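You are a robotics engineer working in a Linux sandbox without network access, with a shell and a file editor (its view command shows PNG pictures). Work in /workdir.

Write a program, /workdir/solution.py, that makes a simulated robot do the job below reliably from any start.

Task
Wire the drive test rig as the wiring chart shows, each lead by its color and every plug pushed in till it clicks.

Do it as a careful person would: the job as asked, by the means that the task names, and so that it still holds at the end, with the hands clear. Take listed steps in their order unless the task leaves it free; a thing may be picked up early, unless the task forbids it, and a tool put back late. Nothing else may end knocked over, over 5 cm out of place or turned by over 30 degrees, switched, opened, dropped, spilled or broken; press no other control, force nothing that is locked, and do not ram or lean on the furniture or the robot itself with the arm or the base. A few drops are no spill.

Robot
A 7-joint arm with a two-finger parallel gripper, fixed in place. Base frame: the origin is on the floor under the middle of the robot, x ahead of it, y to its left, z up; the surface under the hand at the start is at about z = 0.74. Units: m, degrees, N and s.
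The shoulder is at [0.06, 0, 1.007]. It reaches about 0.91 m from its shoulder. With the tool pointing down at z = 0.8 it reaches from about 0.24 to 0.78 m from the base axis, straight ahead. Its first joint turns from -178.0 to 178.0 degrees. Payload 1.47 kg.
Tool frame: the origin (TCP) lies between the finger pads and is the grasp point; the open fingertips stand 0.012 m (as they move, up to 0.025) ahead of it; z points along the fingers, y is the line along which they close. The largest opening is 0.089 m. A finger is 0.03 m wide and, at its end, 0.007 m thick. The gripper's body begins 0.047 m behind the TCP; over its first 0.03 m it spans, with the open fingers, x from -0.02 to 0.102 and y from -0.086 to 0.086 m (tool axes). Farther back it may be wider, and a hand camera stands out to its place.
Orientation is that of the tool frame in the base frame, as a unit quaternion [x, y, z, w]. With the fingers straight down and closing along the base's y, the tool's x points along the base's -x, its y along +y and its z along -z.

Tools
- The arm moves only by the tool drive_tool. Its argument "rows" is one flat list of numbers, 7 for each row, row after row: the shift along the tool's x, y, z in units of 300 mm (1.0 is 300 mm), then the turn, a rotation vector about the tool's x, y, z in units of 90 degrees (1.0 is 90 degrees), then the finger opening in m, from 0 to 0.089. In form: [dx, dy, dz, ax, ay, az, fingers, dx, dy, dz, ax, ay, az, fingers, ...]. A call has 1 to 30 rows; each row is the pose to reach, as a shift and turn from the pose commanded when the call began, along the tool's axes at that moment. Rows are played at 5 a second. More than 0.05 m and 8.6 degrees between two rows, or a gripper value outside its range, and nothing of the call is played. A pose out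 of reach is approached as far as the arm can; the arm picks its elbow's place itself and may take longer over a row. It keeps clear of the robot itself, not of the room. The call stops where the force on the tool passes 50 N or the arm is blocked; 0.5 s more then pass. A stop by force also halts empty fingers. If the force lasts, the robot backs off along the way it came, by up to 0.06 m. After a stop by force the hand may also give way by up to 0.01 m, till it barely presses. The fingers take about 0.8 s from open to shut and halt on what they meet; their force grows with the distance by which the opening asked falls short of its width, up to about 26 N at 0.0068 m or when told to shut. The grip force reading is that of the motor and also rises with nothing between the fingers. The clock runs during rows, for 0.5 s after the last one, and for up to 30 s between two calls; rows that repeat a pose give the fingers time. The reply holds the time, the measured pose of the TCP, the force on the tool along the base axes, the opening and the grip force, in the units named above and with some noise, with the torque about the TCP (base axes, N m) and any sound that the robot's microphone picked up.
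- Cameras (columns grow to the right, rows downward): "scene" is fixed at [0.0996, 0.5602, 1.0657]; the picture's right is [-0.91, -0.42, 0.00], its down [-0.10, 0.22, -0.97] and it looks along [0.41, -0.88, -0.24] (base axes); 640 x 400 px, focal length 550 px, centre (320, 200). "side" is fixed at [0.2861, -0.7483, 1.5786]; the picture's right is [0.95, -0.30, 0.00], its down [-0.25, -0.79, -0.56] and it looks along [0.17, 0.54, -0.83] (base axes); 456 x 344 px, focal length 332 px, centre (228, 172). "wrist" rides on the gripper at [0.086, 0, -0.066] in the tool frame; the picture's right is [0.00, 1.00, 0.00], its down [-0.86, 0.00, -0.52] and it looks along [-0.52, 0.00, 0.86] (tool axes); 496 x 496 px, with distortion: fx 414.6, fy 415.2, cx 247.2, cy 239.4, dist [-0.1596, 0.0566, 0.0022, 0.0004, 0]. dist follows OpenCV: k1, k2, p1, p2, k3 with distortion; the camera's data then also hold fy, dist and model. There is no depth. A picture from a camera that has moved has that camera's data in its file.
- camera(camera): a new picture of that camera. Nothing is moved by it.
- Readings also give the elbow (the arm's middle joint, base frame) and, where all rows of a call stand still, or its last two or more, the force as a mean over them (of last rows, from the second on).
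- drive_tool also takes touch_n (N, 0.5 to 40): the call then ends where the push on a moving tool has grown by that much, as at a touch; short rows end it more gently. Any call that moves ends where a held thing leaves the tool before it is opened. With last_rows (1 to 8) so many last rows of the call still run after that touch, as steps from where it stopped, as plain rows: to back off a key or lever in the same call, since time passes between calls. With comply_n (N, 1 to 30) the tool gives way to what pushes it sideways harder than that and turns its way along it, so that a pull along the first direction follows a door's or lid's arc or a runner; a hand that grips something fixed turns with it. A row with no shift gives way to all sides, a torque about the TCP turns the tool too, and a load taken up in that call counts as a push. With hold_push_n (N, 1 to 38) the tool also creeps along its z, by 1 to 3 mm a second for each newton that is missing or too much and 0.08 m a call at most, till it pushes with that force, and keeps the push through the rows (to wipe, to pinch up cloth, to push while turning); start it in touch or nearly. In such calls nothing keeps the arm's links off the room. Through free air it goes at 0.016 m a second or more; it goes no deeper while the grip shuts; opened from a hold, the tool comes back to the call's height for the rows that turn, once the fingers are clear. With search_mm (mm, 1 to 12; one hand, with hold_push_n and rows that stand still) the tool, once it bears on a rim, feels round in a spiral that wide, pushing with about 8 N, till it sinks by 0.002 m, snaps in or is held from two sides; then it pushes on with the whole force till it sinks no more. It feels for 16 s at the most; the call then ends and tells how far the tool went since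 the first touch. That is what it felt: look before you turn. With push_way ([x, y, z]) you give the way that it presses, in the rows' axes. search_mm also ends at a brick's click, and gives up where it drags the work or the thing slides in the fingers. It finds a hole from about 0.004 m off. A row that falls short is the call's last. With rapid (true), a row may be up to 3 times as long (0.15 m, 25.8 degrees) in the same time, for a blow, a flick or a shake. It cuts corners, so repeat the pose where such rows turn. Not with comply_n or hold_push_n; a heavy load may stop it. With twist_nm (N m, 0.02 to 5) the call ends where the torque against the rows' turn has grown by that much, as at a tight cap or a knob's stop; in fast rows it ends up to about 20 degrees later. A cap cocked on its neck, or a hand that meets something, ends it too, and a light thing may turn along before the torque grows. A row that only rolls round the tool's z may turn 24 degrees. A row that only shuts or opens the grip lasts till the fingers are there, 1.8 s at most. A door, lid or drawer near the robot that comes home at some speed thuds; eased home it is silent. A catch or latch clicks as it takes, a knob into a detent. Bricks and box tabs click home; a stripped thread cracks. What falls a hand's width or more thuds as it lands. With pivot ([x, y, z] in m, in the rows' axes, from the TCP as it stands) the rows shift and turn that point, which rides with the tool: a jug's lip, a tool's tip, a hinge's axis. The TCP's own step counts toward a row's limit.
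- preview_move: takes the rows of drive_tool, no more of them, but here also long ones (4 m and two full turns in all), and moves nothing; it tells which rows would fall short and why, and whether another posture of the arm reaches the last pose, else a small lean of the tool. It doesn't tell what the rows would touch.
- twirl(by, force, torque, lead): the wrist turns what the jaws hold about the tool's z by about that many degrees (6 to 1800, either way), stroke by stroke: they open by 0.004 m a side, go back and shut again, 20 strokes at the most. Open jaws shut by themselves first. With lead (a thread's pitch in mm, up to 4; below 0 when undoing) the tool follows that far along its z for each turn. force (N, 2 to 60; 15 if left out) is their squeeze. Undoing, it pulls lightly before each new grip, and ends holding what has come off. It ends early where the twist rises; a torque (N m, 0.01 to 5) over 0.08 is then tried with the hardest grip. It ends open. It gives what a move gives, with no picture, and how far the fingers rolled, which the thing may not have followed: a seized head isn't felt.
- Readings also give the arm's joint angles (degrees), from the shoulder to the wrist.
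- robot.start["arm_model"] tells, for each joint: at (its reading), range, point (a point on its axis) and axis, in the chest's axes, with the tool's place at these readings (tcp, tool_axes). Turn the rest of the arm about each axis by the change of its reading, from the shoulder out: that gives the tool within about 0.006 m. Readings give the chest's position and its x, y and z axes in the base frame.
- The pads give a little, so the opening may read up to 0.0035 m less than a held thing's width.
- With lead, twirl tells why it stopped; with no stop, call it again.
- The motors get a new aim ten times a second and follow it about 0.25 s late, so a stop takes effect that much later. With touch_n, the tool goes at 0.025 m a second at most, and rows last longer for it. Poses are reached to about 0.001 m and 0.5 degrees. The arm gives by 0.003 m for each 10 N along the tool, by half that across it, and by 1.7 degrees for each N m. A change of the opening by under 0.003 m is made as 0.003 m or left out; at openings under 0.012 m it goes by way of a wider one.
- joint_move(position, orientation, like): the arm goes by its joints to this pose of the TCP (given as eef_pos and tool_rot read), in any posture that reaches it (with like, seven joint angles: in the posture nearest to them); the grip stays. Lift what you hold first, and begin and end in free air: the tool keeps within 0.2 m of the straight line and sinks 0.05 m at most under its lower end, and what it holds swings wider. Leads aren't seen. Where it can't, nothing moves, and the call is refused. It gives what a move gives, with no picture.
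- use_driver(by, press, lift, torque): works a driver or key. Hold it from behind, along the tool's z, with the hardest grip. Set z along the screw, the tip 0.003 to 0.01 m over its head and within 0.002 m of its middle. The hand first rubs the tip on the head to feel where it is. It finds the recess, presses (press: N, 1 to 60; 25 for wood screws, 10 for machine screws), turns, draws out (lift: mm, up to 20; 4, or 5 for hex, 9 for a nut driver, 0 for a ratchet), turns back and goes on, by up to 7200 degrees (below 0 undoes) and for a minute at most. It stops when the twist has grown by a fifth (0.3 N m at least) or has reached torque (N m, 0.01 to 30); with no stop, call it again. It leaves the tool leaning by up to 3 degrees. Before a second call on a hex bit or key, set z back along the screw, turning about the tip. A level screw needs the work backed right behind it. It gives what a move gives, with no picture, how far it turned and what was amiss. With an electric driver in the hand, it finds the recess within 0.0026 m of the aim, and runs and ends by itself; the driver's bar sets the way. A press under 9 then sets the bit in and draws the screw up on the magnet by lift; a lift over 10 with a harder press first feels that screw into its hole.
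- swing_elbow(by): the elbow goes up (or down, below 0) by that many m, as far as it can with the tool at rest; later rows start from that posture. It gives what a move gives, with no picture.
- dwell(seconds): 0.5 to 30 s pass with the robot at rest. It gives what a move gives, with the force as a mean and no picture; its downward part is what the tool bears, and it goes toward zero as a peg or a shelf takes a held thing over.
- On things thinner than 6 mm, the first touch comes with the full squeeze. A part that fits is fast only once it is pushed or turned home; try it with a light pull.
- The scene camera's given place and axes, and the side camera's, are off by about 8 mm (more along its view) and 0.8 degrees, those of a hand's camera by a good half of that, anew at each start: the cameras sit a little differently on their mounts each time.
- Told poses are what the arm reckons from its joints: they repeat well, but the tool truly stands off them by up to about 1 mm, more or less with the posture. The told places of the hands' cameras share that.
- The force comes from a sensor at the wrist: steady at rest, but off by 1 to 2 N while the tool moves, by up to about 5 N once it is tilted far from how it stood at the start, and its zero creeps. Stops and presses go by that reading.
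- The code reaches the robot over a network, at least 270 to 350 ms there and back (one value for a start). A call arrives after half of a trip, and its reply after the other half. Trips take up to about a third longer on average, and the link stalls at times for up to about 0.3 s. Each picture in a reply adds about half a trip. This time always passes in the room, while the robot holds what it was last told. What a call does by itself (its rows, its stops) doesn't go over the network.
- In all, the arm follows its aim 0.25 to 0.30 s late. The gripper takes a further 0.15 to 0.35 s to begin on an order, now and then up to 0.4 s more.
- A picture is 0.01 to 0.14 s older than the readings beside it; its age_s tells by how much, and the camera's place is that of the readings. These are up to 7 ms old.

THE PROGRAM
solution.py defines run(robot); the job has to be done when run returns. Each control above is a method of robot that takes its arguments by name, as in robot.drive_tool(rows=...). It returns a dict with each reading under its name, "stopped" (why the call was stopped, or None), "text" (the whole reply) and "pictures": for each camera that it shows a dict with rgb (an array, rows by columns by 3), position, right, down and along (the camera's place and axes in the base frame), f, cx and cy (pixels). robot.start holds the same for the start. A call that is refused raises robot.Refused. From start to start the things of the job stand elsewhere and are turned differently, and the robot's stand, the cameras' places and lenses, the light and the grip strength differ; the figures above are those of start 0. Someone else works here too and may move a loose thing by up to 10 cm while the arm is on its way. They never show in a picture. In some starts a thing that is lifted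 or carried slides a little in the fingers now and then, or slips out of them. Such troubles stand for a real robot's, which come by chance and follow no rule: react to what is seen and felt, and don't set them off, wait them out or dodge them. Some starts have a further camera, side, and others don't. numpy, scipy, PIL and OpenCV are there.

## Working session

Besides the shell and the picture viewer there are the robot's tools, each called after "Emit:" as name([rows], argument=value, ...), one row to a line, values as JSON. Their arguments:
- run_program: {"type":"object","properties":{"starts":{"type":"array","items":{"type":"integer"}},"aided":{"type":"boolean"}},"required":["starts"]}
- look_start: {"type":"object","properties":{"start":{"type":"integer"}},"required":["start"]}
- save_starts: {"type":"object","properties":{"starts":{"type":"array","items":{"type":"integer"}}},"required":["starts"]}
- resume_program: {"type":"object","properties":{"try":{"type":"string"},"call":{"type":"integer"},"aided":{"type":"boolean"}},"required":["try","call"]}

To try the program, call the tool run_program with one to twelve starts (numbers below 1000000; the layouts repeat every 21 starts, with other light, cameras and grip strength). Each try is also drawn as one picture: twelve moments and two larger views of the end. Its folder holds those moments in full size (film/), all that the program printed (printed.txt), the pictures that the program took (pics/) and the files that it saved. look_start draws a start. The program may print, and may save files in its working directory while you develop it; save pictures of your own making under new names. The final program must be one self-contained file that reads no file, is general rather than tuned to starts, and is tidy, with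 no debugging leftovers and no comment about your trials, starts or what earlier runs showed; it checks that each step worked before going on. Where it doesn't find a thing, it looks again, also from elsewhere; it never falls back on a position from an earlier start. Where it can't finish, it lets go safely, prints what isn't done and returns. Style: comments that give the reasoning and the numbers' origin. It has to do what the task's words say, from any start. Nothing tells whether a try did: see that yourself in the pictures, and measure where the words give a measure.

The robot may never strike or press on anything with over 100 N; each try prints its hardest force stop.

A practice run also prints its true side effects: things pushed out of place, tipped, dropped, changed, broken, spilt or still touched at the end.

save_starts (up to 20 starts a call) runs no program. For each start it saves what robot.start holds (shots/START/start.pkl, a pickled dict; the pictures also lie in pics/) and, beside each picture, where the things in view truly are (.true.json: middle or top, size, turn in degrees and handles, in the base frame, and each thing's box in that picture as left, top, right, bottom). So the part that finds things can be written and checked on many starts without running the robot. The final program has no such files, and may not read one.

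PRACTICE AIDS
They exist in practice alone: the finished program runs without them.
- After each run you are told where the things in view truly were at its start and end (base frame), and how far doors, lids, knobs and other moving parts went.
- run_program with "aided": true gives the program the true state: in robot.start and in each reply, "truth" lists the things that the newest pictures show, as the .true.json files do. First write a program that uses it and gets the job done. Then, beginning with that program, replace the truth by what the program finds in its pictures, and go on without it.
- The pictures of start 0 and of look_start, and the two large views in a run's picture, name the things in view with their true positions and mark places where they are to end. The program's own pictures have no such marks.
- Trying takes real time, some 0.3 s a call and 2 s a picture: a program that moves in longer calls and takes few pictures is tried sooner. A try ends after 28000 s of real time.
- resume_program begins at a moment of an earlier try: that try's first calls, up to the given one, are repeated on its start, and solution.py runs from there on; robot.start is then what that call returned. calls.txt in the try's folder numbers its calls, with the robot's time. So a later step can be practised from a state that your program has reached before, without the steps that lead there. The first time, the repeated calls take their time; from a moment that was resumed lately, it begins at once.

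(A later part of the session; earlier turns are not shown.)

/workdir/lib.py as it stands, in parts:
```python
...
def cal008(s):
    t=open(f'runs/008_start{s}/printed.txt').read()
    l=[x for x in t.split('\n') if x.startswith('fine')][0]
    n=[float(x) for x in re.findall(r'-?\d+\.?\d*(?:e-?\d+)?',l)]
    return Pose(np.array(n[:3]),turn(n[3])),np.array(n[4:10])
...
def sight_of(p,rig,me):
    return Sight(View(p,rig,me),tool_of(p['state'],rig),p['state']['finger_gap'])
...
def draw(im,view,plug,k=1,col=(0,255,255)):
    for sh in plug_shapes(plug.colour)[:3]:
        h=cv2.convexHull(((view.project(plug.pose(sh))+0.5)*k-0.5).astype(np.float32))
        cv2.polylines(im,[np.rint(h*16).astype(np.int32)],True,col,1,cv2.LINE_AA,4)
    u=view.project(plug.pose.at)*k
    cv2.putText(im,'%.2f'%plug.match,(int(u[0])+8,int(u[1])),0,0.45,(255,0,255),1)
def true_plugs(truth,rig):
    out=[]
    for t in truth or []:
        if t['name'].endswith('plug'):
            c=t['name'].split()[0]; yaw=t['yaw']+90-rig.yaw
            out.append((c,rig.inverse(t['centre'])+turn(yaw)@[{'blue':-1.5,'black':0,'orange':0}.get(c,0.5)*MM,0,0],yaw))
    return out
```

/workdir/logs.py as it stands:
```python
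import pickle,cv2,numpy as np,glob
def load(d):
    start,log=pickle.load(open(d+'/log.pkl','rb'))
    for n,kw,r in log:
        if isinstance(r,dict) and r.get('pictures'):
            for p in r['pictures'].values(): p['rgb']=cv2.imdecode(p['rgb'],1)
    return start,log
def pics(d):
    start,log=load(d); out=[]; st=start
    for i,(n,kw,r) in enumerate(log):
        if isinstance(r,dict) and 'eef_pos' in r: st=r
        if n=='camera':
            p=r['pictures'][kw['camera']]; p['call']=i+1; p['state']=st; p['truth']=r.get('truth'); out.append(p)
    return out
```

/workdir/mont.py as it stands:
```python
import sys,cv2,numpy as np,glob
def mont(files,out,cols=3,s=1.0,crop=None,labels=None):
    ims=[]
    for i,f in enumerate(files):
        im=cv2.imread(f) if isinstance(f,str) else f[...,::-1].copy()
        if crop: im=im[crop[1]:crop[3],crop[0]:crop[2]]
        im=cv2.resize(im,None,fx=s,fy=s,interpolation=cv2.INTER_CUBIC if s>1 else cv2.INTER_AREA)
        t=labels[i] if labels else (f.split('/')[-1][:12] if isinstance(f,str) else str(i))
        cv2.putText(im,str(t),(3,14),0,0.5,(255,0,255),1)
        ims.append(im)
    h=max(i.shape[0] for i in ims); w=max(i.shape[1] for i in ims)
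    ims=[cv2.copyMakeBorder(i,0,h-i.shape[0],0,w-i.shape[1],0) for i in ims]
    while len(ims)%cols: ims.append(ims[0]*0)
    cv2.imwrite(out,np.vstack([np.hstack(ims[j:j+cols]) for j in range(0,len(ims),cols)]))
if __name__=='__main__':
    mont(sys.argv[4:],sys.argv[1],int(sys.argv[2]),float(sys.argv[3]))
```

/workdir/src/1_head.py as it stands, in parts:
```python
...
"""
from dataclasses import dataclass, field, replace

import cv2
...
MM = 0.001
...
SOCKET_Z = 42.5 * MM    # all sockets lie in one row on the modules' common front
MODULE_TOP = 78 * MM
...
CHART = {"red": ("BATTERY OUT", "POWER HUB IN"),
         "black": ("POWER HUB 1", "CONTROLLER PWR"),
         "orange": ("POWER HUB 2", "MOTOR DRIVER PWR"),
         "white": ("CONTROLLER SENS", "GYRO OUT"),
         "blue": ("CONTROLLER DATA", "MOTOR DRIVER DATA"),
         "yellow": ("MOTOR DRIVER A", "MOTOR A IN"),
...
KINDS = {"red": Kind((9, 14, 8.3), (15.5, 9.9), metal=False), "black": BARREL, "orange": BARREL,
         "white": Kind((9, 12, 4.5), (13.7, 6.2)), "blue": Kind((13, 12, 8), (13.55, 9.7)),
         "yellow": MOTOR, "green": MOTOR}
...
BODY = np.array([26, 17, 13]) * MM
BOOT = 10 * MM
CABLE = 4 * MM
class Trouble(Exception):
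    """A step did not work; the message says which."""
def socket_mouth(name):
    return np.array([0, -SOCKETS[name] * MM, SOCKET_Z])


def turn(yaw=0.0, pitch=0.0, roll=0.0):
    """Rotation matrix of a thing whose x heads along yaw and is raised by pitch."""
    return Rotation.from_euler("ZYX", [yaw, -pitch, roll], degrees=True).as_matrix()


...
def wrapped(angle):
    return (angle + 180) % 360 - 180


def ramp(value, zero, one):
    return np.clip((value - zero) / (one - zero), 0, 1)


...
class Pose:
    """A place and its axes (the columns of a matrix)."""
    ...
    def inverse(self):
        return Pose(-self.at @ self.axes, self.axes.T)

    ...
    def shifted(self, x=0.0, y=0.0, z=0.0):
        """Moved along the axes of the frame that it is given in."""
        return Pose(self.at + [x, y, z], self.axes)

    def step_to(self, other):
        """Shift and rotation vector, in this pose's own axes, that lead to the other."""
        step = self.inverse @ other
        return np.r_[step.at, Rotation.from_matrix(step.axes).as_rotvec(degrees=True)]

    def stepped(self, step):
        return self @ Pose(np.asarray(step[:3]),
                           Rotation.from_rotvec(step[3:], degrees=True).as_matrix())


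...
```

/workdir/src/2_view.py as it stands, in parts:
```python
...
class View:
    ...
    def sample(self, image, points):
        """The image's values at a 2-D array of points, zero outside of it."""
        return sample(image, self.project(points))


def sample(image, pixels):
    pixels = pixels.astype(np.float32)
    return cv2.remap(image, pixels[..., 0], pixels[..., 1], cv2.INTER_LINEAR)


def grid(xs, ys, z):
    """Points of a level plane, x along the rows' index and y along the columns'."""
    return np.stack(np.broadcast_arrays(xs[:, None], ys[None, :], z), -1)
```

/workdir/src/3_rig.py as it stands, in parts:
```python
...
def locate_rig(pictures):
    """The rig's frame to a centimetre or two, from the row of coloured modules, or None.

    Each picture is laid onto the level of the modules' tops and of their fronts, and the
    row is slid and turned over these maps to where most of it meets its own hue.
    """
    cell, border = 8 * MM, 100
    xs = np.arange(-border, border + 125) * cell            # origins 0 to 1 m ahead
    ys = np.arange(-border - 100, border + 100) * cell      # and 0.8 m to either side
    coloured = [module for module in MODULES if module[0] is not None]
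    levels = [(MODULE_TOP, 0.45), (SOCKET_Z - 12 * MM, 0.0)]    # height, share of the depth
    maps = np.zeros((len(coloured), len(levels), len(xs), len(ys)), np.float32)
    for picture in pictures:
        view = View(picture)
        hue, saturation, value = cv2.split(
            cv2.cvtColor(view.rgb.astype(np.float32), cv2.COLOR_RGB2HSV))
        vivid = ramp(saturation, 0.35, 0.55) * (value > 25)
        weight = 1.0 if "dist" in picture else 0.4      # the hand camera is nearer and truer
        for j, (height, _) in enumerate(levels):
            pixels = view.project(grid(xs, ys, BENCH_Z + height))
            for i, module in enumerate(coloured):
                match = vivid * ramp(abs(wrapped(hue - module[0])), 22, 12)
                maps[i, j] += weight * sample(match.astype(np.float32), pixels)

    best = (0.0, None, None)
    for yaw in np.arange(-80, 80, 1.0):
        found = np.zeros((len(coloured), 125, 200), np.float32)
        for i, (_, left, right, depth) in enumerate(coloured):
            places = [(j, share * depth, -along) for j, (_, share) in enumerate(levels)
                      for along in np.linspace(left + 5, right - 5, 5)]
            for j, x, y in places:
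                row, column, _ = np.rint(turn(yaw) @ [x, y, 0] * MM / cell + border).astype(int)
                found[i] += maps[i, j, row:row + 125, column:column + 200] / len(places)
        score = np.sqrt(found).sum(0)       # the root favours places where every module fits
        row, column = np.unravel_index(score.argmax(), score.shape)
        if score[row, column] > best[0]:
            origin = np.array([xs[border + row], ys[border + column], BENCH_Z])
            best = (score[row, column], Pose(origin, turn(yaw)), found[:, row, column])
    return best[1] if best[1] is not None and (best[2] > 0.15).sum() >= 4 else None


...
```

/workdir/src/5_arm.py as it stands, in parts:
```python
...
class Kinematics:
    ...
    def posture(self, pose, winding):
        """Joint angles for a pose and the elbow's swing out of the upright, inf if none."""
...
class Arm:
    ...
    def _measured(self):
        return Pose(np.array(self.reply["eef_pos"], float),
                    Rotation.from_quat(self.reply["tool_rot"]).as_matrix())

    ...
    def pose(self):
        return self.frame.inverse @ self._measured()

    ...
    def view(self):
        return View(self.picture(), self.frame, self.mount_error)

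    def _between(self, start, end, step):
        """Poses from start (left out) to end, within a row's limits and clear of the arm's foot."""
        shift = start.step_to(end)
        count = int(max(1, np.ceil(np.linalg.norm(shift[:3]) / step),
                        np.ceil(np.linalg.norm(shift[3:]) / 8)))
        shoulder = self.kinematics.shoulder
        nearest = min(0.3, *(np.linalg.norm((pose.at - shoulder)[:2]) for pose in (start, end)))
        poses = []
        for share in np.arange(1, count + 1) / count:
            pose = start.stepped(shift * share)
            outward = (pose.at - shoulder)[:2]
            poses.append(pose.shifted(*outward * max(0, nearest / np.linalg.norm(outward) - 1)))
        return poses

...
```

View /workdir/v/a.png

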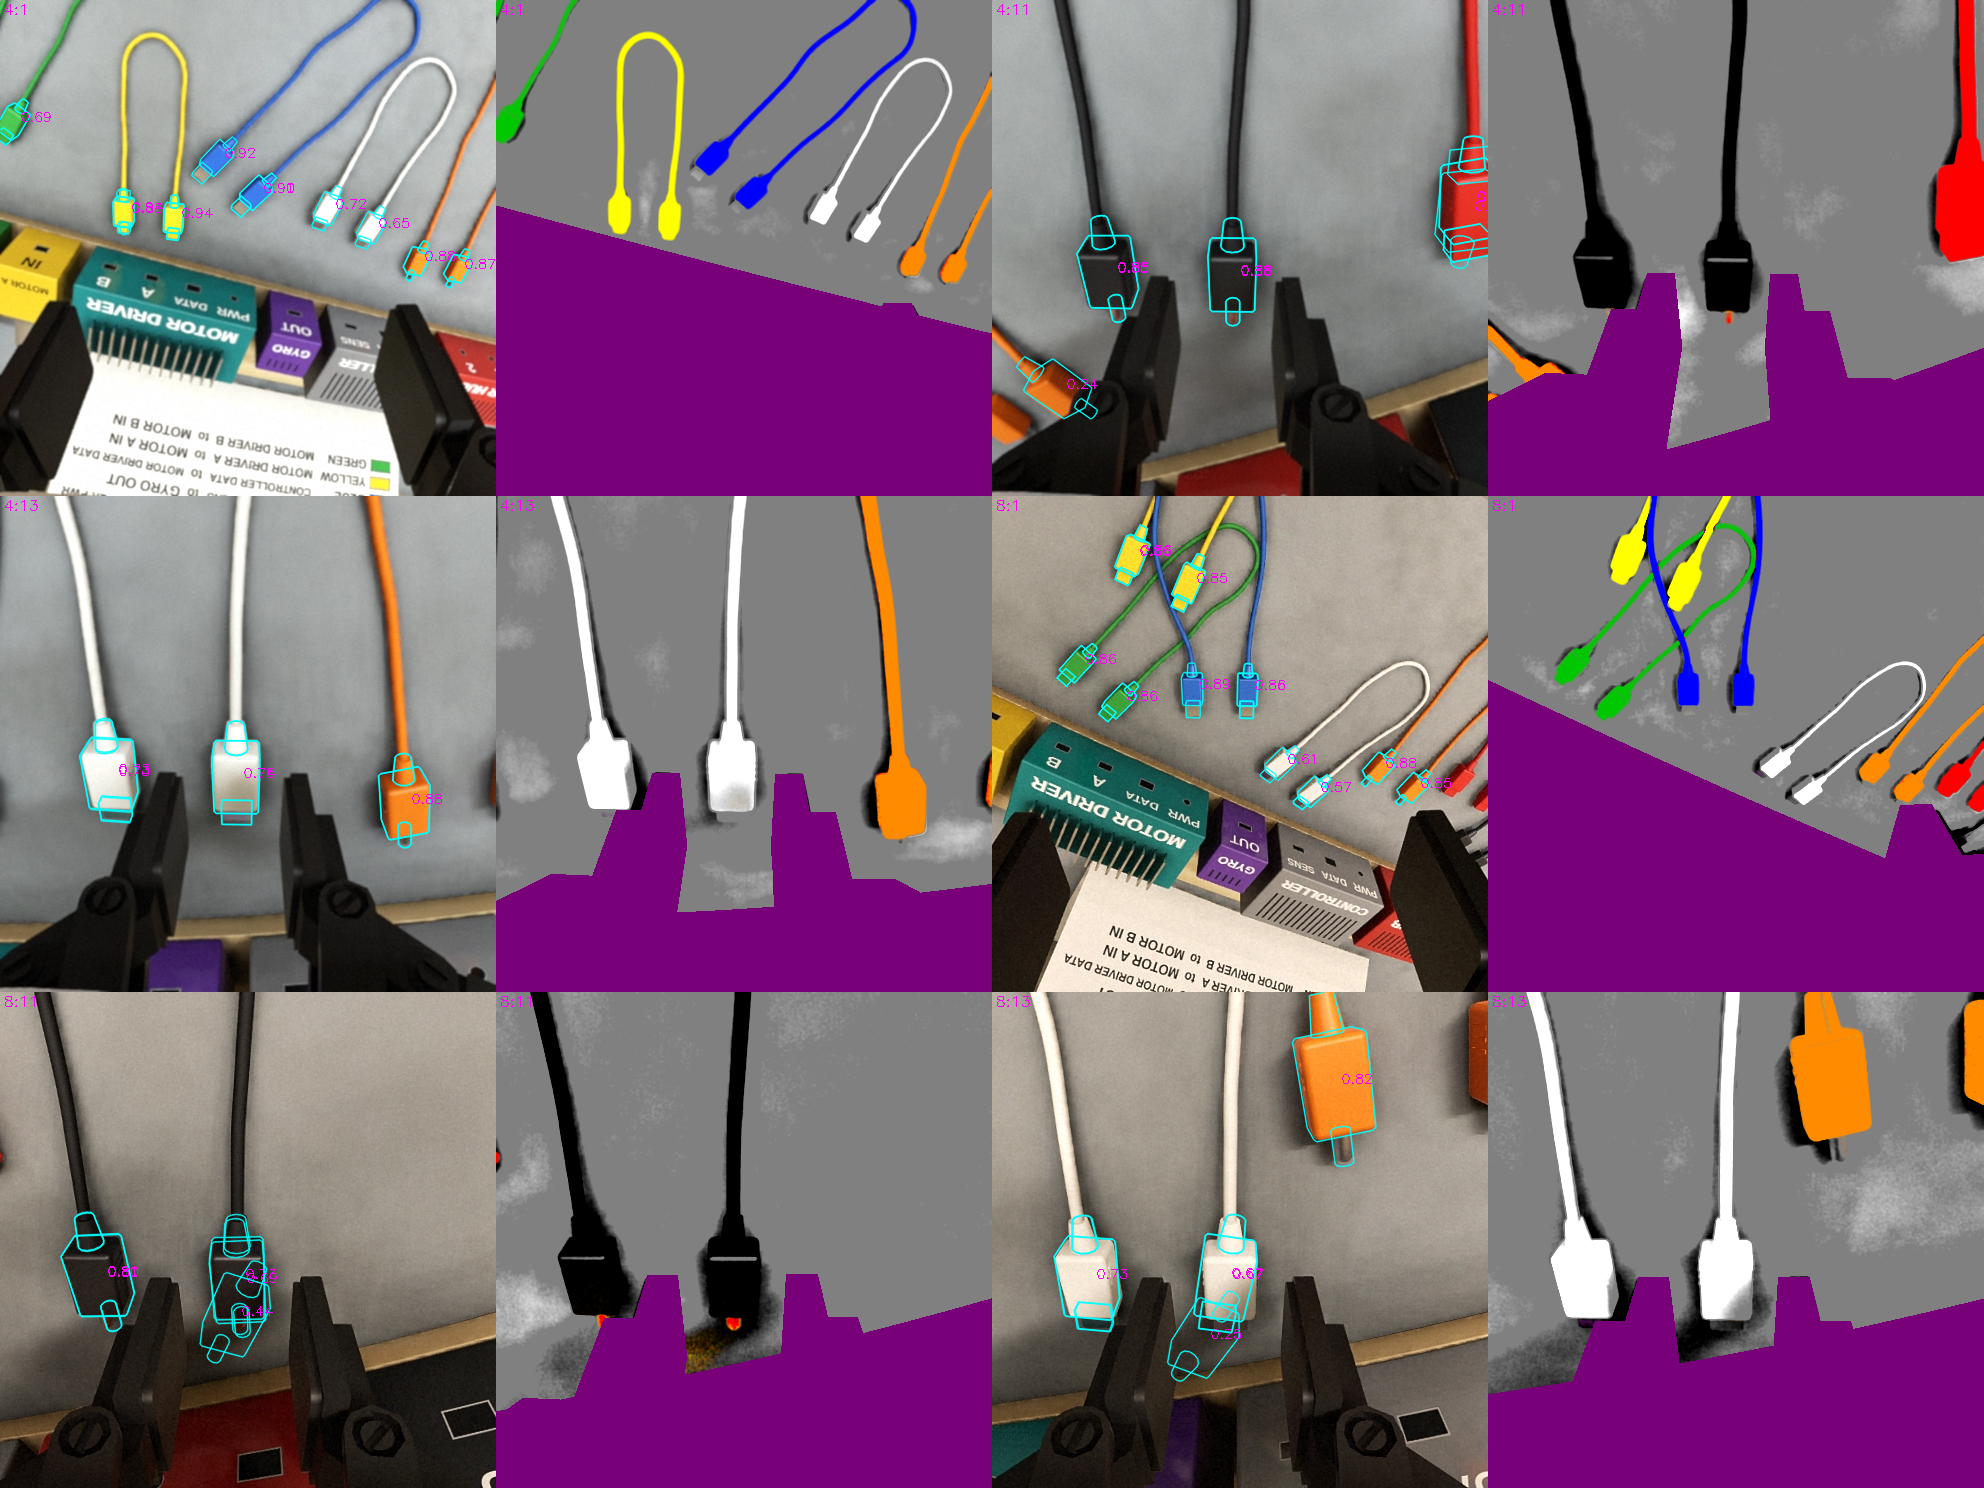

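```bash
cd /workdir && cat > src/4_plugs.py <<'E'
# ---------------------------------------------------------------------------------------------
# Finding plugs
# ---------------------------------------------------------------------------------------------

# Hue and how far it may stray, once the picture is balanced on the grey bench.
HUES = {"red": (1, 13), "orange": (27, 13), "yellow": (54, 14), "green": (122, 30),
        "blue": (220, 22)}
BOARD_EDGE = -5 * MM        # the modules' board stands out before their front


def box(xs, ys, zs):
    return np.array([[x, y, z] for x in xs for y in ys for z in zs], float)


def fingertip(opening):
    """How far the fingertips stand ahead of the TCP; they swing on an arc as they shut."""
    return np.interp(opening, [0, 0.017, 0.03, 0.05, 0.089], [24.3, 25.3, 24.9, 23.1, 12.3]) * MM


def finger_shapes(opening):
    """Convex parts of both fingers, as points in the tool frame."""
    inner, tip = opening / 2 / MM, fingertip(opening) / MM
    pad = box((-15, 15), (inner, inner + 7), (tip, tip - 50))
    knuckle = box((-15, 15), (inner, inner + 14), (tip - 17, tip - 50))
    link = np.vstack([box((-15, 15), (inner + 2, inner + 24), (tip - 40,)),
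                      box((-20, 20), (15, 75), (-50,))])
    return [part * [MM, side * MM, MM] for part in (pad, knuckle, link) for side in (1, -1)]


class Sight:
    """A view of the bench, sorted pixel by pixel into the leads' colours and bare bench.

    What is neither (the rig, the fingers, other things) speaks neither for a plug nor against.
    """

    def __init__(self, view, tool, opening):
        self.view = view
        rgb = cv2.GaussianBlur(view.rgb.astype(np.float32), (0, 0), 0.7)
        self.logarithm = np.log(rgb + 25)       # edges count alike in light and in shade
        fingers = np.zeros(rgb.shape[:2], np.uint8)
        for part in finger_shapes(opening):
            outline = cv2.convexHull(view.project(tool(part)).astype(np.float32))
            cv2.fillConvexPoly(fingers, np.rint(outline).astype(np.int32), 1)
        self.unhidden = 1 - cv2.dilate(fingers, np.ones((5, 5))).astype(np.float32)
        rays = view.rays()
        landing = view.pose.at[0] + rays[..., 0] * view.pose.at[2] / np.maximum(-rays[..., 2], 1e-3)
        usable = self.unhidden * (landing < BOARD_EDGE)

        _, saturation, value = cv2.split(cv2.cvtColor(rgb, cv2.COLOR_RGB2HSV))
        grey = (usable > 0) & (saturation < 0.3) & (value > 40)
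        cast = np.median(rgb[grey], axis=0) if grey.any() else np.full(3, 128, np.float32)
        rgb *= cast.mean() / cast
        hue, saturation, value = cv2.split(cv2.cvtColor(rgb, cv2.COLOR_RGB2HSV))
        window = 0.07 / view.pose.at[2] * view.focal[0]     # 7 cm: a plug is the lesser part
        lightness = value / local_median(np.where(grey, value, np.nan), window, cast.mean())
        vivid = ramp(saturation, 0.2, 0.6) * ramp(lightness, 0.3, 0.5)
        shares = {colour: vivid * ramp(abs(wrapped(hue - middle)), stray + 3, stray - 3)
                  for colour, (middle, stray) in HUES.items()}
        shares["white"] = ramp(lightness, 1.05, 1.35) * ramp(saturation, 0.3, 0.15)
        shares["black"] = ramp(lightness, 0.65, 0.35) * (1 - vivid)
        self.shares = {colour: share * usable for colour, share in shares.items()}
        self.bench = np.clip(1 - vivid - shares["white"] - shares["black"], 0, 1) * usable


def local_median(image, window, default):
    """Median of the finite values in a window round each pixel, taken from 15 x 15 of them."""
    step = max(1, int(window / 15))
    thinned = image[::step, ::step]
    windows = sliding_window_view(np.pad(thinned, 7, constant_values=np.nan), (15, 15))
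    ranked = np.sort(windows.reshape(*thinned.shape, -1))
    count = np.isfinite(ranked).sum(-1)
    median = np.take_along_axis(ranked, count[..., None] // 2, -1)[..., 0]
    median[count < 10] = default
    return cv2.resize(median, image.shape[::-1], interpolation=cv2.INTER_LINEAR)


@dataclass(frozen=True)
class Plug:
    colour: str
    pose: Pose          # of the body's middle, x toward the nose
    match: float = 0.0  # 1 where the picture shows just its outline

    def shapes(self):
        """Points of its convex parts: body, boot, nose and the first bit of cable."""
        kind, front = KINDS[self.colour], BODY[0] / 2
        angles = np.radians(np.arange(0, 360, 30))

        def rod(*rings):
            return np.vstack([np.c_[0 * angles + x, np.cos(angles) * width / 2,
                                    np.sin(angles) * width / 2] for x, width in rings])

        length, width, height = np.array(kind.nose) * MM
        nose = (rod((front, width), (front + length, width)) if kind.round else
                box((front, front + length), (width / 2, -width / 2), (height / 2, -height / 2)))
        end = -front - BOOT
        return [self.pose(points) for points in (
            box(*np.outer(BODY / 2 - 0.3 * MM, [1, -1])), rod((-front, 8.4 * MM), (end, 6 * MM)),
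            nose, rod((end, CABLE), (end - 12 * MM, CABLE)))]

    def distances(self, eye, points):
        """For each part, how far points of a level plane lie outside its outline from the eye."""
        distances = []
        for shape in self.shapes():
            rays = shape - eye
            cast = rays[:, :2] * ((points[0, 0, 2] - eye[2]) / rays[:, 2:]) + eye[:2]
            hull = cast[cv2.convexHull(cast.astype(np.float32), returnPoints=False)[:, 0]]
            edges = np.roll(hull, -1, axis=0) - hull
            normals = edges[:, ::-1] * [1, -1] / np.linalg.norm(edges, axis=1, keepdims=True)
            beyond = normals @ points[..., :2].reshape(-1, 2).T - (hull * normals).sum(1)[:, None]
            distances.append(beyond.max(0).reshape(points.shape[:2]))
        return distances

    def template(self, eye, points):
        """+1 where it shows its colour, -1 in a ring round it and 0 where either may be."""
        body, boot, nose, cable = self.distances(eye, points)
        solid = np.minimum(body, boot)
        if not KINDS[self.colour].metal:
            solid = np.minimum(solid, nose)
        ring = (solid > MM) & (solid < 6 * MM) & (nose > MM) & (cable > 3 * MM)
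        template = np.where((solid < 0) | (cable < 0), 1, -1 * ring).astype(np.float32)
        return template / abs(template).sum()

    def edges(self, eye):
        """Points, a millimetre apart, and directions of the edges that show from the eye."""
        kind, eye = KINDS[self.colour], self.pose.inverse(eye)
        half, nose = BODY / 2 - 0.4 * MM, np.array(kind.nose) * MM / 2      # rounded edges
        lines = []
        for middle, size in [(np.zeros(3), half)] + [([BODY[0] / 2 + nose[0], 0, 0], nose)] * (
                not kind.round):
            for axis in range(3):
                for corner in box(*[(0,) if i == axis else (1, -1) for i in range(3)]):
                    if ((eye - middle) * corner > size).any():      # a face of it is turned to us
                        lines.append((middle + corner * size, np.eye(3)[axis] * (size[axis] - MM)))
        aside = np.cross(eye, [1, 0, 0]) / np.linalg.norm(eye[1:])
        for side in (aside, -aside):        # the boot's two flanks
            lines.append((side * 3.5 * MM - [BODY[0] / 2 + 0.6 * BOOT, 0, 0],
                          side * 0.45 * MM + [3.8 * MM, 0, 0]))
        points, directions = [], []
        for middle, reach in lines:
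            count = int(2 * np.linalg.norm(reach) / MM) + 1
            points += [middle + share * reach for share in np.linspace(-1, 1, count)]
            directions += [reach / np.linalg.norm(reach)] * count
        points, directions = np.array(points), np.array(directions)
        # The body hides a point if the way from it to the eye runs through the body.
        crossings = (np.array([-1, 1])[:, None, None] * (half - 0.3 * MM) - points) / (eye - points)
        hidden = np.maximum(crossings.min(0).max(-1), 0) < crossings.max(0).min(-1)
        return points[~hidden], directions[~hidden]


def lying_at(xy, yaw):
    return Pose(np.array([*xy[:2], BODY[2] / 2]), turn(yaw))


def match_plug(sight, colour, point):
    """The best of all headings, and of the places within 12 mm of a point, for a lying plug."""
    cell, reach = 1.2 * MM, 10
    steps = np.arange(-32 - reach, 33 + reach) * cell
    points = grid(point[0] + steps, point[1] + steps, BODY[2] / 2)
    evidence = sight.view.sample(sight.shares[colour] - sight.bench, points)
    best = Plug(colour, lying_at(point, 0))
    for yaw in range(-180, 180, 10):
        template = Plug(colour, lying_at(point, yaw)).template(
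            sight.view.pose.at, points[reach:-reach, reach:-reach])
        scores = cv2.matchTemplate(evidence, template, cv2.TM_CCORR)
        if scores.max() > best.match:
            shift = np.array(np.unravel_index(scores.argmax(), scores.shape)) - reach
            best = Plug(colour, lying_at(point[:2] + shift * cell, yaw), scores.max())
    return best


def fit_plug(sights, plug, spread, held=False):
    """Move a plug's pose until its edges lie on those in the pictures; returns how well, too.

    `spread` is how far it may well be off, along and about its own axes.  The contrast across
    each edge point is tabled once; then clouds of poses, ever narrower, are scored on the table.
    """
    spread, random = np.asarray(spread, float), np.random.default_rng(0)
    offsets = np.arange(-40, 40.1, 0.25)        # px across an edge
    mean = np.zeros(6)
    for narrowing in (1.0, 0.3):
        here = Plug(plug.colour, plug.pose.stepped(mean * spread))
        tables, slopes = [], []
        for sight in sights:
            project = sight.view.project
            points, directions = here.edges(sight.view.pose.at)
            pixels = project(here.pose(points))
            along = project(here.pose(points + directions * MM)) - pixels
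            across = along[:, ::-1] * [1, -1] / np.linalg.norm(along, axis=1, keepdims=True)
            ladder = pixels[:, None] + across[:, None] * offsets[:, None]
            contrast = np.linalg.norm(sample(sight.logarithm, ladder + across[:, None])
                                      - sample(sight.logarithm, ladder - across[:, None]), axis=-1)
            seen = sample(np.ones_like(sight.unhidden) if held else sight.unhidden, ladder)
            tables.append(np.where(seen > 0.99, contrast / (contrast + 0.4), 0.2))
            slopes.append(np.stack([
                ((project(plug.pose.stepped((mean + 0.1 * unit) * spread)(points)) - pixels)
                 * across).sum(-1) / 0.1 for unit in np.eye(6)]))
        table, slope = np.vstack(tables), np.hstack(slopes)
        centre, cover = mean, np.eye(6) * narrowing ** 2
        for _ in range(7):
            cloud = random.multivariate_normal(centre, cover, 1200)
            rungs = np.rint((cloud - mean) @ slope / 0.25).astype(int) + len(offsets) // 2
            fits = table[np.arange(len(table)), np.clip(rungs, 0, len(offsets) - 1)].mean(1)
            best = cloud[np.argsort(0.006 * (cloud ** 2).sum(1) - fits)[:50]]
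            centre, cover = best.mean(0), 1.5 * np.cov(best.T)
        mean = centre
    return replace(plug, pose=plug.pose.stepped(mean * spread)), fits.max()


def find_plugs(sight, colour):
    """The plugs of a colour that lie on the bench in a sight, the best matched first."""
    cell = 1.5 * MM
    points = grid(np.arange(-0.42, 0, cell), sight.view.pose.at[1] + np.arange(-0.3, 0.3, cell),
                  BODY[2] / 2)
    # A cable fills a third of a 13 mm square, a plug's body all of it.
    fill = cv2.blur(sight.view.sample(sight.shares[colour], points), (9, 9))
    plugs = []
    for _ in range(5):
        if fill.max() < 0.6:
            break
        blob = points[np.unravel_index(cv2.blur(fill, (7, 7)).argmax(), fill.shape)]
        plug = match_plug(sight, colour, blob)
        fill[np.linalg.norm(points - blob, axis=-1) < 12 * MM] = 0
        fill[np.minimum.reduce(plug.distances(sight.view.pose.at, points)) < 3 * MM] = 0
        if plug.match > 0.4:
            plugs.append(plug)
    return sorted(plugs, key=lambda plug: -plug.match)


E
python - <<'E'
p='/workdir/lib.py'; t=open(p).read()
t=t.replace("for sh in plug_shapes(plug.colour)[:3]:","for sh in plug.shapes()[:3]:").replace("view.project(plug.pose(sh))","view.project(sh)")
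open(p,'w').write(t)
E
cat > t_plug.py <<'E'
from lib import *
import time,sys
ims=[];lab=[]
for s in map(int,sys.argv[1].split(',')):
    rig,me=cal008(s); P=pics(f'runs/008_start{s}')
    for i in map(int,sys.argv[2].split(',')):
        if i>=len(P): continue
        t=time.time(); si=sight_of(P[i],rig,me); t1=time.time()-t
        im=P[i]['rgb'].copy(); T=true_plugs(P[i]['truth'],rig)
        for c in (sys.argv[3].split(',') if len(sys.argv)>3 else CHART):
            for p0 in find_plugs(si,c):
                t2=time.time()
                pl,q=fit_plug([si],p0,[2*MM,2*MM,0,0,0,6]); t2=time.time()-t2
                draw(im,si.view,pl)
                e=[(np.linalg.norm(at-pl.pose.at),at,yaw) for cc,at,yaw in T if cc==c]
                if e:
                    d,at,yaw=min(e,key=lambda x:x[0]); print(s,i,c,'%.2f %.2f'%(pl.match,q),*[f'{((x.pose.at-at)@turn(yaw)/MM).round(1)} {wrapped(x.pose.yaw-yaw):.1f}' for x in (p0,pl)],round(t2,2))
                else: print(s,i,c,'%.2f %.2f'%(pl.match,q))
        ims+=[im];lab+=[f'{s}:{i}']
mont(ims,'v/a.png',4,1,labels=lab)
E
time python t_plug.py 4,8,11,12,19 10,11,12,13 white,black
```

```text
4 10 black 0.86 0.58 [-0.5 -0.4  0.1] -2.1 [-0.7  0.5  0.1] 0.3 0.03
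4 10 black 0.82 0.52 [-0.9 -1.2  0.1] -2.1 [-0.9 -0.1  0.1] 0.9 0.03
4 11 black 0.86 0.56 [-2.1  0.5  0.1] -2.1 [-0.9  0.2  0.1] -0.3 0.03
4 11 black 0.84 0.47 [-2.5  0.   0.1] -2.1 [-1.2 -0.8  0.1] -0.4 0.03
4 12 white 0.89 0.48 [-0.1 -0.1  0.1] -3.1 [-0.9  0.5  0.1] -0.6 0.03
4 12 white 0.87 0.48 [-0.8 -0.6  0.1] -3.1 [-0.9 -0.4  0.1] -0.8 0.04
4 13 white 0.78 0.46 [-2.   0.1  0.1] -3.1 [-1.5  0.5  0.1] -0.2 0.03
4 13 white 0.75 0.47 [-1.9 -1.5  0.1] -3.1 [-1.5 -0.4  0.1] 0.1 0.04
8 10 black 0.76 0.63 [ 0.1 -1.3  0.3] -1.9 [-0.6  0.2  0.3] -1.3 0.03
8 10 black 0.73 0.61 [ 0.2 -0.2  0.3] -1.9 [-0.8  1.1  0.3] 0.4 0.03
8 11 black 0.83 0.52 [-1.8  2.   0.3] -1.9 [-0.7  0.7  0.3] -0.3 0.05
8 11 black 0.75 0.58 [-0.9  0.   0.3] -1.9 [-0.5  0.4  0.3] -0.4 0.04
8 11 black 0.48 0.24 [15.1 -0.7  0.3] -11.9 [15.6 -0.8  0.3] -8.5 0.04
8 12 white 0.87 0.54 [-1.4  0.4  0.3] -4.9 [-0.9  0.4  0.3] -1.0 0.04
8 12 white 0.84 0.57 [-2.  -0.4  0.3] -4.9 [-1.4  0.4  0.3] -0.4 0.04
8 13 white 0.76 0.51 [-1.6 -1.1  0.3] -4.9 [-0.5  0.3  0.3] -0.5 0.04
8 13 white 0.73 0.49 [-3.9 -1.2  0.3] -4.9 [-1.2  0.5  0.3] -0.3 0.03
11 10 black 0.84 0.61 [ 1.  -1.   1.1] 3.0 [ 1.9 -1.1  1.1] 0.1 0.03
11 10 black 0.71 0.55 [-0.2 -0.8  1.1] 3.0 [ 1.4 -0.6  1.1] -0.7 0.04
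11 11 black 0.74 0.57 [ 1.7 -0.4  1.1] 3.0 [ 2.  -1.   1.1] -0.3 0.03
11 11 black 0.68 0.44 [0.6 0.7 1.1] 3.0 [ 1.9 -0.5  1.1] 1.5 0.03
11 12 white 0.89 0.54 [ 1.6 -1.5  1.1] -4.0 [ 1.5 -0.8  1.1] -0.7 0.04
11 12 white 0.85 0.54 [ 0.1 -1.4  1.1] -4.0 [ 0.7 -1.   1.1] 0.1 0.04
11 13 white 0.78 0.48 [ 0.6 -2.2  1.1] -4.0 [ 1.1 -1.1  1.1] -0.4 0.03
11 13 white 0.76 0.49 [ 0.7 -1.5  1.1] -4.0 [ 1.6 -1.1  1.1] -0.4 0.04
12 10 black 0.87 0.59 [ 0.4  0.7 -1. ] 1.0 [ 0.8  0.9 -1. ] -0.7 0.03
12 10 black 0.62 0.55 [ 2.8  0.6 -2. ] -10.0 [ 2.7 -0.7 -2. ] 0.2 0.03
12 11 black 0.91 0.58 [-1.4  0.  -1. ] 1.0 [ 0.5 -0.1 -1. ] 0.1 0.03
12 11 black 0.78 0.46 [ 0.6 -1.  -2. ] 0.0 [ 1.3 -2.  -2. ] 1.7 0.03
12 12 white 0.90 0.51 [ 0.1 -0.1  0. ] 1.0 [-0.7 -0.6  0. ] 0.4 0.04
12 12 white 0.86 0.50 [-0.4 -0.4  0. ] 1.0 [0.2 0.1 0. ] -0.1 0.04
12 13 white 0.77 0.46 [1.1 0.3 0. ] 1.0 [0.8 0.1 0. ] 0.3 0.03
12 13 white 0.75 0.48 [-0.4  0.   0. ] 1.0 [ 0.1 -0.4  0. ] -0.4 0.04
19 10 black 0.84 0.50 [-0.8  0.2  0.4] -2.0 [-0.1  0.1  0.4] -0.6 0.03
19 10 black 0.84 0.55 [-0.6 -0.1  0.4] -2.0 [0.2 0.6 0.4] -0.5 0.03
19 11 black 0.81 0.54 [-0.3 -0.2  0.4] -2.0 [0.4 0.8 0.4] -0.1 0.03
19 11 black 0.81 0.45 [-1.3  1.4  0.4] -2.0 [-0.   0.7  0.4] -0.6 0.03
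19 12 white 0.91 0.47 [-0.4  0.2  0.4] -4.0 [-0.4  1.   0.4] -1.1 0.04
19 12 white 0.87 0.48 [0.6 0.2 0.4] -4.0 [0.1 0.7 0.4] -0.5 0.03
19 13 white 0.72 0.47 [-0.7 -0.3  0.4] -4.0 [-0.6  1.1  0.4] -0.7 0.06
19 13 white 0.68 0.44 [-2.1  0.1  0.4] -4.0 [-0.1  0.6  0.4] -0.8 0.04
real	0m7.510s
user	0m12.645s
sys	0m0.552s
```

```bash
cd /workdir && python - <<'E'
p='/workdir/src/5_arm.py'; t=open(p).read()
i=t.index('    def _between(self')
t=t[:i]+'''    def sight(self):
        return Sight(self.view(), self.pose, self.gap)

    def _path(self, stops, step, angle):
        """Poses in the base frame from the aim through the stops, clear of the arm's foot."""
        shoulder, poses = self.kinematics.shoulder, [self._aim]
        for stop in stops:
            start, end = poses[-1], self.frame @ stop
            shift = start.step_to(end)
            count = int(max(1, np.ceil(np.linalg.norm(shift[:3]) / step),
                            np.ceil(np.linalg.norm(shift[3:]) / angle)))
            nearest = min(0.3, *(np.linalg.norm((pose.at - shoulder)[:2]) for pose in (start, end)))
            for share in np.arange(1, count + 1) / count:
                pose = start.stepped(shift * share)
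                outward = (pose.at - shoulder)[:2]
                poses.append(pose.shifted(*outward * max(0, nearest / np.linalg.norm(outward) - 1)))
        return poses[1:]

    def _rows(self, poses):
        units = np.array([0.3] * 3 + [90.0] * 3)
        return [float(number) for pose in poses
                for number in (*self._aim.step_to(pose) / units, self.opening)]

    def move(self, *stops, step=0.035, opening=None, rest=0, **options):
        """Go straight from stop to stop, by `step` a row, and stay `rest` rows at the last.

        Returns whether the tool got there, rather than being stopped or falling short.
        """
        if opening is not None:
            self.opening = opening
        poses = self._path(stops, step, angle=7)
        poses += poses[-1:] * rest
        for first in range(0, len(poses), 30):
            part = poses[first:first + 30]
            self.reply = self.robot.drive_tool(rows=self._rows(part), **options)
            if self.reply["stopped"] or "out of reach" in self.reply["text"]:
                self._aim = self._measured()
                return False
            self._aim = part[-1]
        return True

    def go(self, *stops, **options):
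        """A move through free air, which has to get there."""
        if not self.move(*stops, **options):
            raise Trouble(f"the hand did not get there ({self.reply['stopped'] or 'out of reach'})")
        # Rows count from the commanded pose, which is never told.  The measured one scatters
        # round it by 0.3 mm, so a share of a small difference keeps the two in step.
        lag = self._aim.step_to(self._measured())
        self._aim = self._aim.stepped(lag * (1 if np.linalg.norm(lag[:3]) > 1.2 * MM else 0.3))

    def grip(self, opening):
        """Set the opening; such a row lasts until the fingers are there."""
        self.move(self.aim, opening=opening)

    def swing_for(self, poses, winding):
        """The widest swing of the elbow that these poses need, inf if one is out of reach."""
        widest = 0.0
        for pose in poses:
            widest = max(widest, self.kinematics.posture(self.frame @ pose, winding)[1])
            if widest == np.inf:
                break
        return widest

    def can_follow(self, stops):
        """Whether the arm, from its present posture, would get through these stops."""
        rows = self._rows(self._path(stops, step=0.15, angle=45))
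        return "would fall short" not in self.robot.preview_move(rows=rows)["text"]

    def rewind(self, pose, winding):
        """Go by the joints to the easiest posture of a winding; the hand has to be empty."""
        target = self.frame @ pose
        joints = self.kinematics.posture(target, winding)[0]
        self.reply = self.robot.joint_move(
            position=target.at.tolist(), like=joints.tolist(),
            orientation=Rotation.from_matrix(target.axes).as_quat().tolist())
        self._aim = self._measured()


'''
open(p,'w').write(t)
p='/workdir/src/3_rig.py'; t=open(p).read()
t=t.replace('''    levels = [(MODULE_TOP, 0.45), (SOCKET_Z - 12 * MM, 0.0)]    # height, share of the depth
''','''    levels = [MODULE_TOP, 20 * MM]
    # Level and share of a module's depth: the top's two ends and the front's foot pin it down.
    spots = [(0, 0.12), (0, 0.88), (1, 0.0)]
''').replace("for j, (height, _) in enumerate(levels):","for j, height in enumerate(levels):").replace("for j, (_, share) in enumerate(levels)\n","for j, share in spots\n")
open(p,'w').write(t)
E
cat > t_loc.py <<'E'
from lib import *
for s in (4,8,11,12,19):
    rig,me=cal008(s); P=pics(f'runs/008_start{s}'); st=load(f'runs/008_start{s}')[0]
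    for pp in (list(st['pictures'].values()),P[:4]):
        r=locate_rig(pp); print(s,[(rig.inverse(r(socket_mouth(n)))-socket_mouth(n))[:2].round(3) for n in ('BATTERY OUT','MOTOR B IN')] if r else None)
E
python t_loc.py; ls runs/005_start0 runs/005_start0/film; cat runs/006_start0/printed.txt | cut -c1-260 | tail -40
```

```text
4 [array([ 0.008, -0.012]), array([ 0.009, -0.012])]
4 [array([ 0.048, -0.006]), array([-0.01 , -0.003])]
8 [array([-0.007,  0.   ]), array([0.003, 0.   ])]
8 [array([ 0.016, -0.   ]), array([0.003, 0.   ])]
11 [array([0.006, 0.004]), array([-0.006,  0.004])]
11 [array([0.006, 0.004]), array([0.005, 0.004])]
12 [array([ 0.001, -0.019]), array([ 0.   , -0.019])]
12 [array([-0.007, -0.003]), array([ 0.004, -0.003])]
19 [array([0.007, 0.008]), array([-0.005,  0.008])]
19 [array([-0.001,  0.   ]), array([0.011, 0.   ])]
runs/005_start0:
calls.txt
film
film.png
pics
printed.txt
shots.pkl
solution.py

runs/005_start0/film:
00_0s.png
01_8s.png
02_14s.png
03_20s.png
04_27s.png
05_33s.png
06_33s.png
07_39s.png
08_45s.png
09_50s.png
10_53s.png
11_53s.png
go [ 0.5322 -0.0499  0.8031] t 56.3 [0.5312, -0.05, 0.8037] [0.0, 1.0, 0.0, 0.002] F [0.1, -0.3, -0.2] T [0.03, 0.01, -0.01] gap 0.0166 25.7 q [102.5, -58.3, -98.8, 121.9, -66.0, 67.0, -143.0] None {'mean force': [0.04, -0.22, -0.23]}
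0]]
go [ 0.5337 -0.0499  0.8031] t 58.0 [0.5341, -0.0503, 0.8033] [0.0, 1.0, 0.0, 0.002] F [-1.5, -1.2, 0.5] T [-0.02, 0.03, -0.03] gap 0.0166 26.2 q [103.0, -58.4, -99.1, 121.3, -66.0, 67.1, -143.1] None {'mean force': [-1.56, -1.02, 0.66]}
0]]
go [ 0.5352 -0.0499  0.8031] t 59.5 [0.5351, -0.0502, 0.8035] [0.002, 1.0, 0.002, -0.004] F [-2.9, -1.9, 2.0] T [0.03, 0.02, -0.03] gap 0.0166 26.1 q [103.6, -58.6, -99.3, 120.5, -65.3, 67.7, -143.4] None {'mean force': [-2.85, -1.71, 1.84]}
0.0, 1.0]]
go [ 0.5367 -0.0499  0.8031] t 61.5 [0.5358, -0.05, 0.8033] [-0.002, 1.0, -0.002, 0.001] F [-4.5, -2.2, 2.6] T [-0.06, 0.08, -0.06] gap 0.0166 25.6 q [103.5, -58.5, -99.3, 120.9, -66.0, 67.3, -143.3] None {'mean force': [-4.46, -2.14, 2.66]}
0.0, 1.0]]
go [ 0.5382 -0.0499  0.8031] t 63.2 [0.5365, -0.0501, 0.8033] [0.001, 1.0, 0.002, -0.003] F [-9.6, -2.2, 5.2] T [-0.06, 0.09, -0.05] gap 0.0166 25.6 q [103.7, -58.7, -99.4, 120.4, -65.5, 67.6, -143.5] None {'mean force': [-9.15, -2.92, 4.97]}
3, -0.0001, 1.0]]
go [ 0.5397 -0.0499  0.8031] t 64.9 [0.5387, -0.0499, 0.8035] [0.002, 1.0, -0.002, -0.001] F [-12.0, -3.5, 5.6] T [-0.11, 0.14, -0.09] gap 0.0166 25.8 q [104.3, -58.5, -99.6, 120.1, -65.8, 67.6, -143.0] None {'mean force': [-12.03, -3.46, 5.6]}
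4, -0.0001, 1.0]]
go [ 0.5412 -0.0499  0.8031] t 67.2 [0.5431, -0.0501, 0.803] [-0.001, 1.0, -0.003, 0.002] F [-8.6, -3.6, 6.3] T [-0.04, 0.06, -0.08] gap 0.0166 25.7 q [104.9, -58.7, -99.9, 119.3, -66.0, 67.5, -143.4] None {'mean force': [-8.66, -3.46, 6.2], 'heard': 'snap'}
3, -0.0001, 1.0]] | heard: snap
go [ 0.5427 -0.0499  0.8031] t 68.7 [0.5431, -0.0502, 0.803] [0.002, 1.0, 0.001, 0.004] F [-6.6, -4.2, 5.5] T [-0.05, 0.02, -0.08] gap 0.0166 26.1 q [104.5, -58.9, -99.8, 119.5, -66.0, 67.2, -143.3] None {'mean force': [-6.62, -4.01, 5.54]}
3, -0.0001, 1.0]]
go [ 0.5442 -0.0499  0.8031] t 70.1 [0.5433, -0.0503, 0.8032] [-0.001, 1.0, 0.002, -0.003] F [-9.3, -3.3, 5.4] T [-0.07, 0.04, -0.1] gap 0.0166 25.7 q [105.1, -59.0, -100.0, 118.7, -65.3, 68.0, -144.0] None {'mean force': [-9.44, -3.5, 5.4]}
3, -0.0001, 1.0]]
```

```bash
cd /workdir && python - <<'E'
p='/workdir/src/3_rig.py'; t=open(p).read()
t=t.replace('''    # Level and share of a module's depth: the top's two ends and the front's foot pin it down.
    spots = [(0, 0.12), (0, 0.88), (1, 0.0)]
''','')
a=t.index("            places = [(j, share"); b=t.index("        score = np.sqrt(found)")
t=t[:a]+'''            # Level, mm behind the front and weight: the hue has to reach to the top's far
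            # end and to the front's foot, and to stop there.
            spots = [(0, 8, 1), (0, depth - 8, 1), (1, 0, 1), (0, depth + 12, -1), (1, -16, -1)]
            for (j, x, weight), y in product(spots, -np.linspace(left + 5, right - 5, 5)):
                row, column, _ = np.rint(turn(yaw) @ [x, y, 0] * MM / cell + border).astype(int)
                found[i] += weight / 15 * maps[i, j, row:row + 125, column:column + 200]
'''+t[b:].replace("np.sqrt(found).sum(0)       # the root favours places where every module fits","np.sqrt(found.clip(0)).sum(0)       # the root favours places where all fit")
open(p,'w').write(t)
p='/workdir/src/1_head.py'; t=open(p).read()
t=t.replace("from dataclasses import dataclass, field, replace\n","from dataclasses import dataclass, replace\nfrom itertools import permutations, product\n")
open(p,'w').write(t)
E
python t_loc.py; cat t_rig.py | head -30; python mont.py v/a.png 3 1 runs/005_start0/film/0[3-8]*.png
```

```text
4 [array([-0.009, -0.006]), array([ 0.004, -0.006])]
4 [array([-0.015, -0.012]), array([-0.002, -0.011])]
8 [array([-0.007,  0.   ]), array([0.003, 0.   ])]
8 [array([ 0.008, -0.   ]), array([ 0.007, -0.   ])]
11 [array([0.006, 0.004]), array([-0.006,  0.004])]
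11 [array([0.006, 0.004]), array([0.005, 0.004])]
12 [array([ 0.001, -0.019]), array([ 0.   , -0.019])]
12 [array([0.001, 0.005]), array([0.   , 0.005])]
19 [array([-0.001,  0.008]), array([-0.001,  0.008])]
19 [array([0.007, 0.   ]), array([0.007, 0.   ])]
from main import *
import pickle,time
for i in list(range(24))+[42,43]:
    d=pickle.load(open(f'shots/{i}/start.pkl','rb')); P=d['pictures']; t=time.time()
    out=[]
    for sel in (['wrist','scene','side'],['wrist','scene']):
        r=locate_rig([P[k] for k in sel]); out.append(None if r is None else (np.round(r.at[:2],3).tolist(),round(float(r.yaw))))
    ends=[np.linalg.norm(r(socket_mouth(n))[:2]-[0.06,0]).round(3).item() for n in ('BATTERY OUT','MOTOR B IN')] if r else None
    print(i,out,ends,round(time.time()-t,2))
s=pickle.load(open('runs/004_start0/shots.pkl','rb'))
r=locate_rig(pickle.load(open(f'shots/0/start.pkl','rb'))['pictures'].values())
t=time.time(); r,m,a=calibrate(s[:8],r,np.zeros(6),[0.016,0.008,0.003]); print(r.at,r.yaw,m,a,time.time()-t)
```

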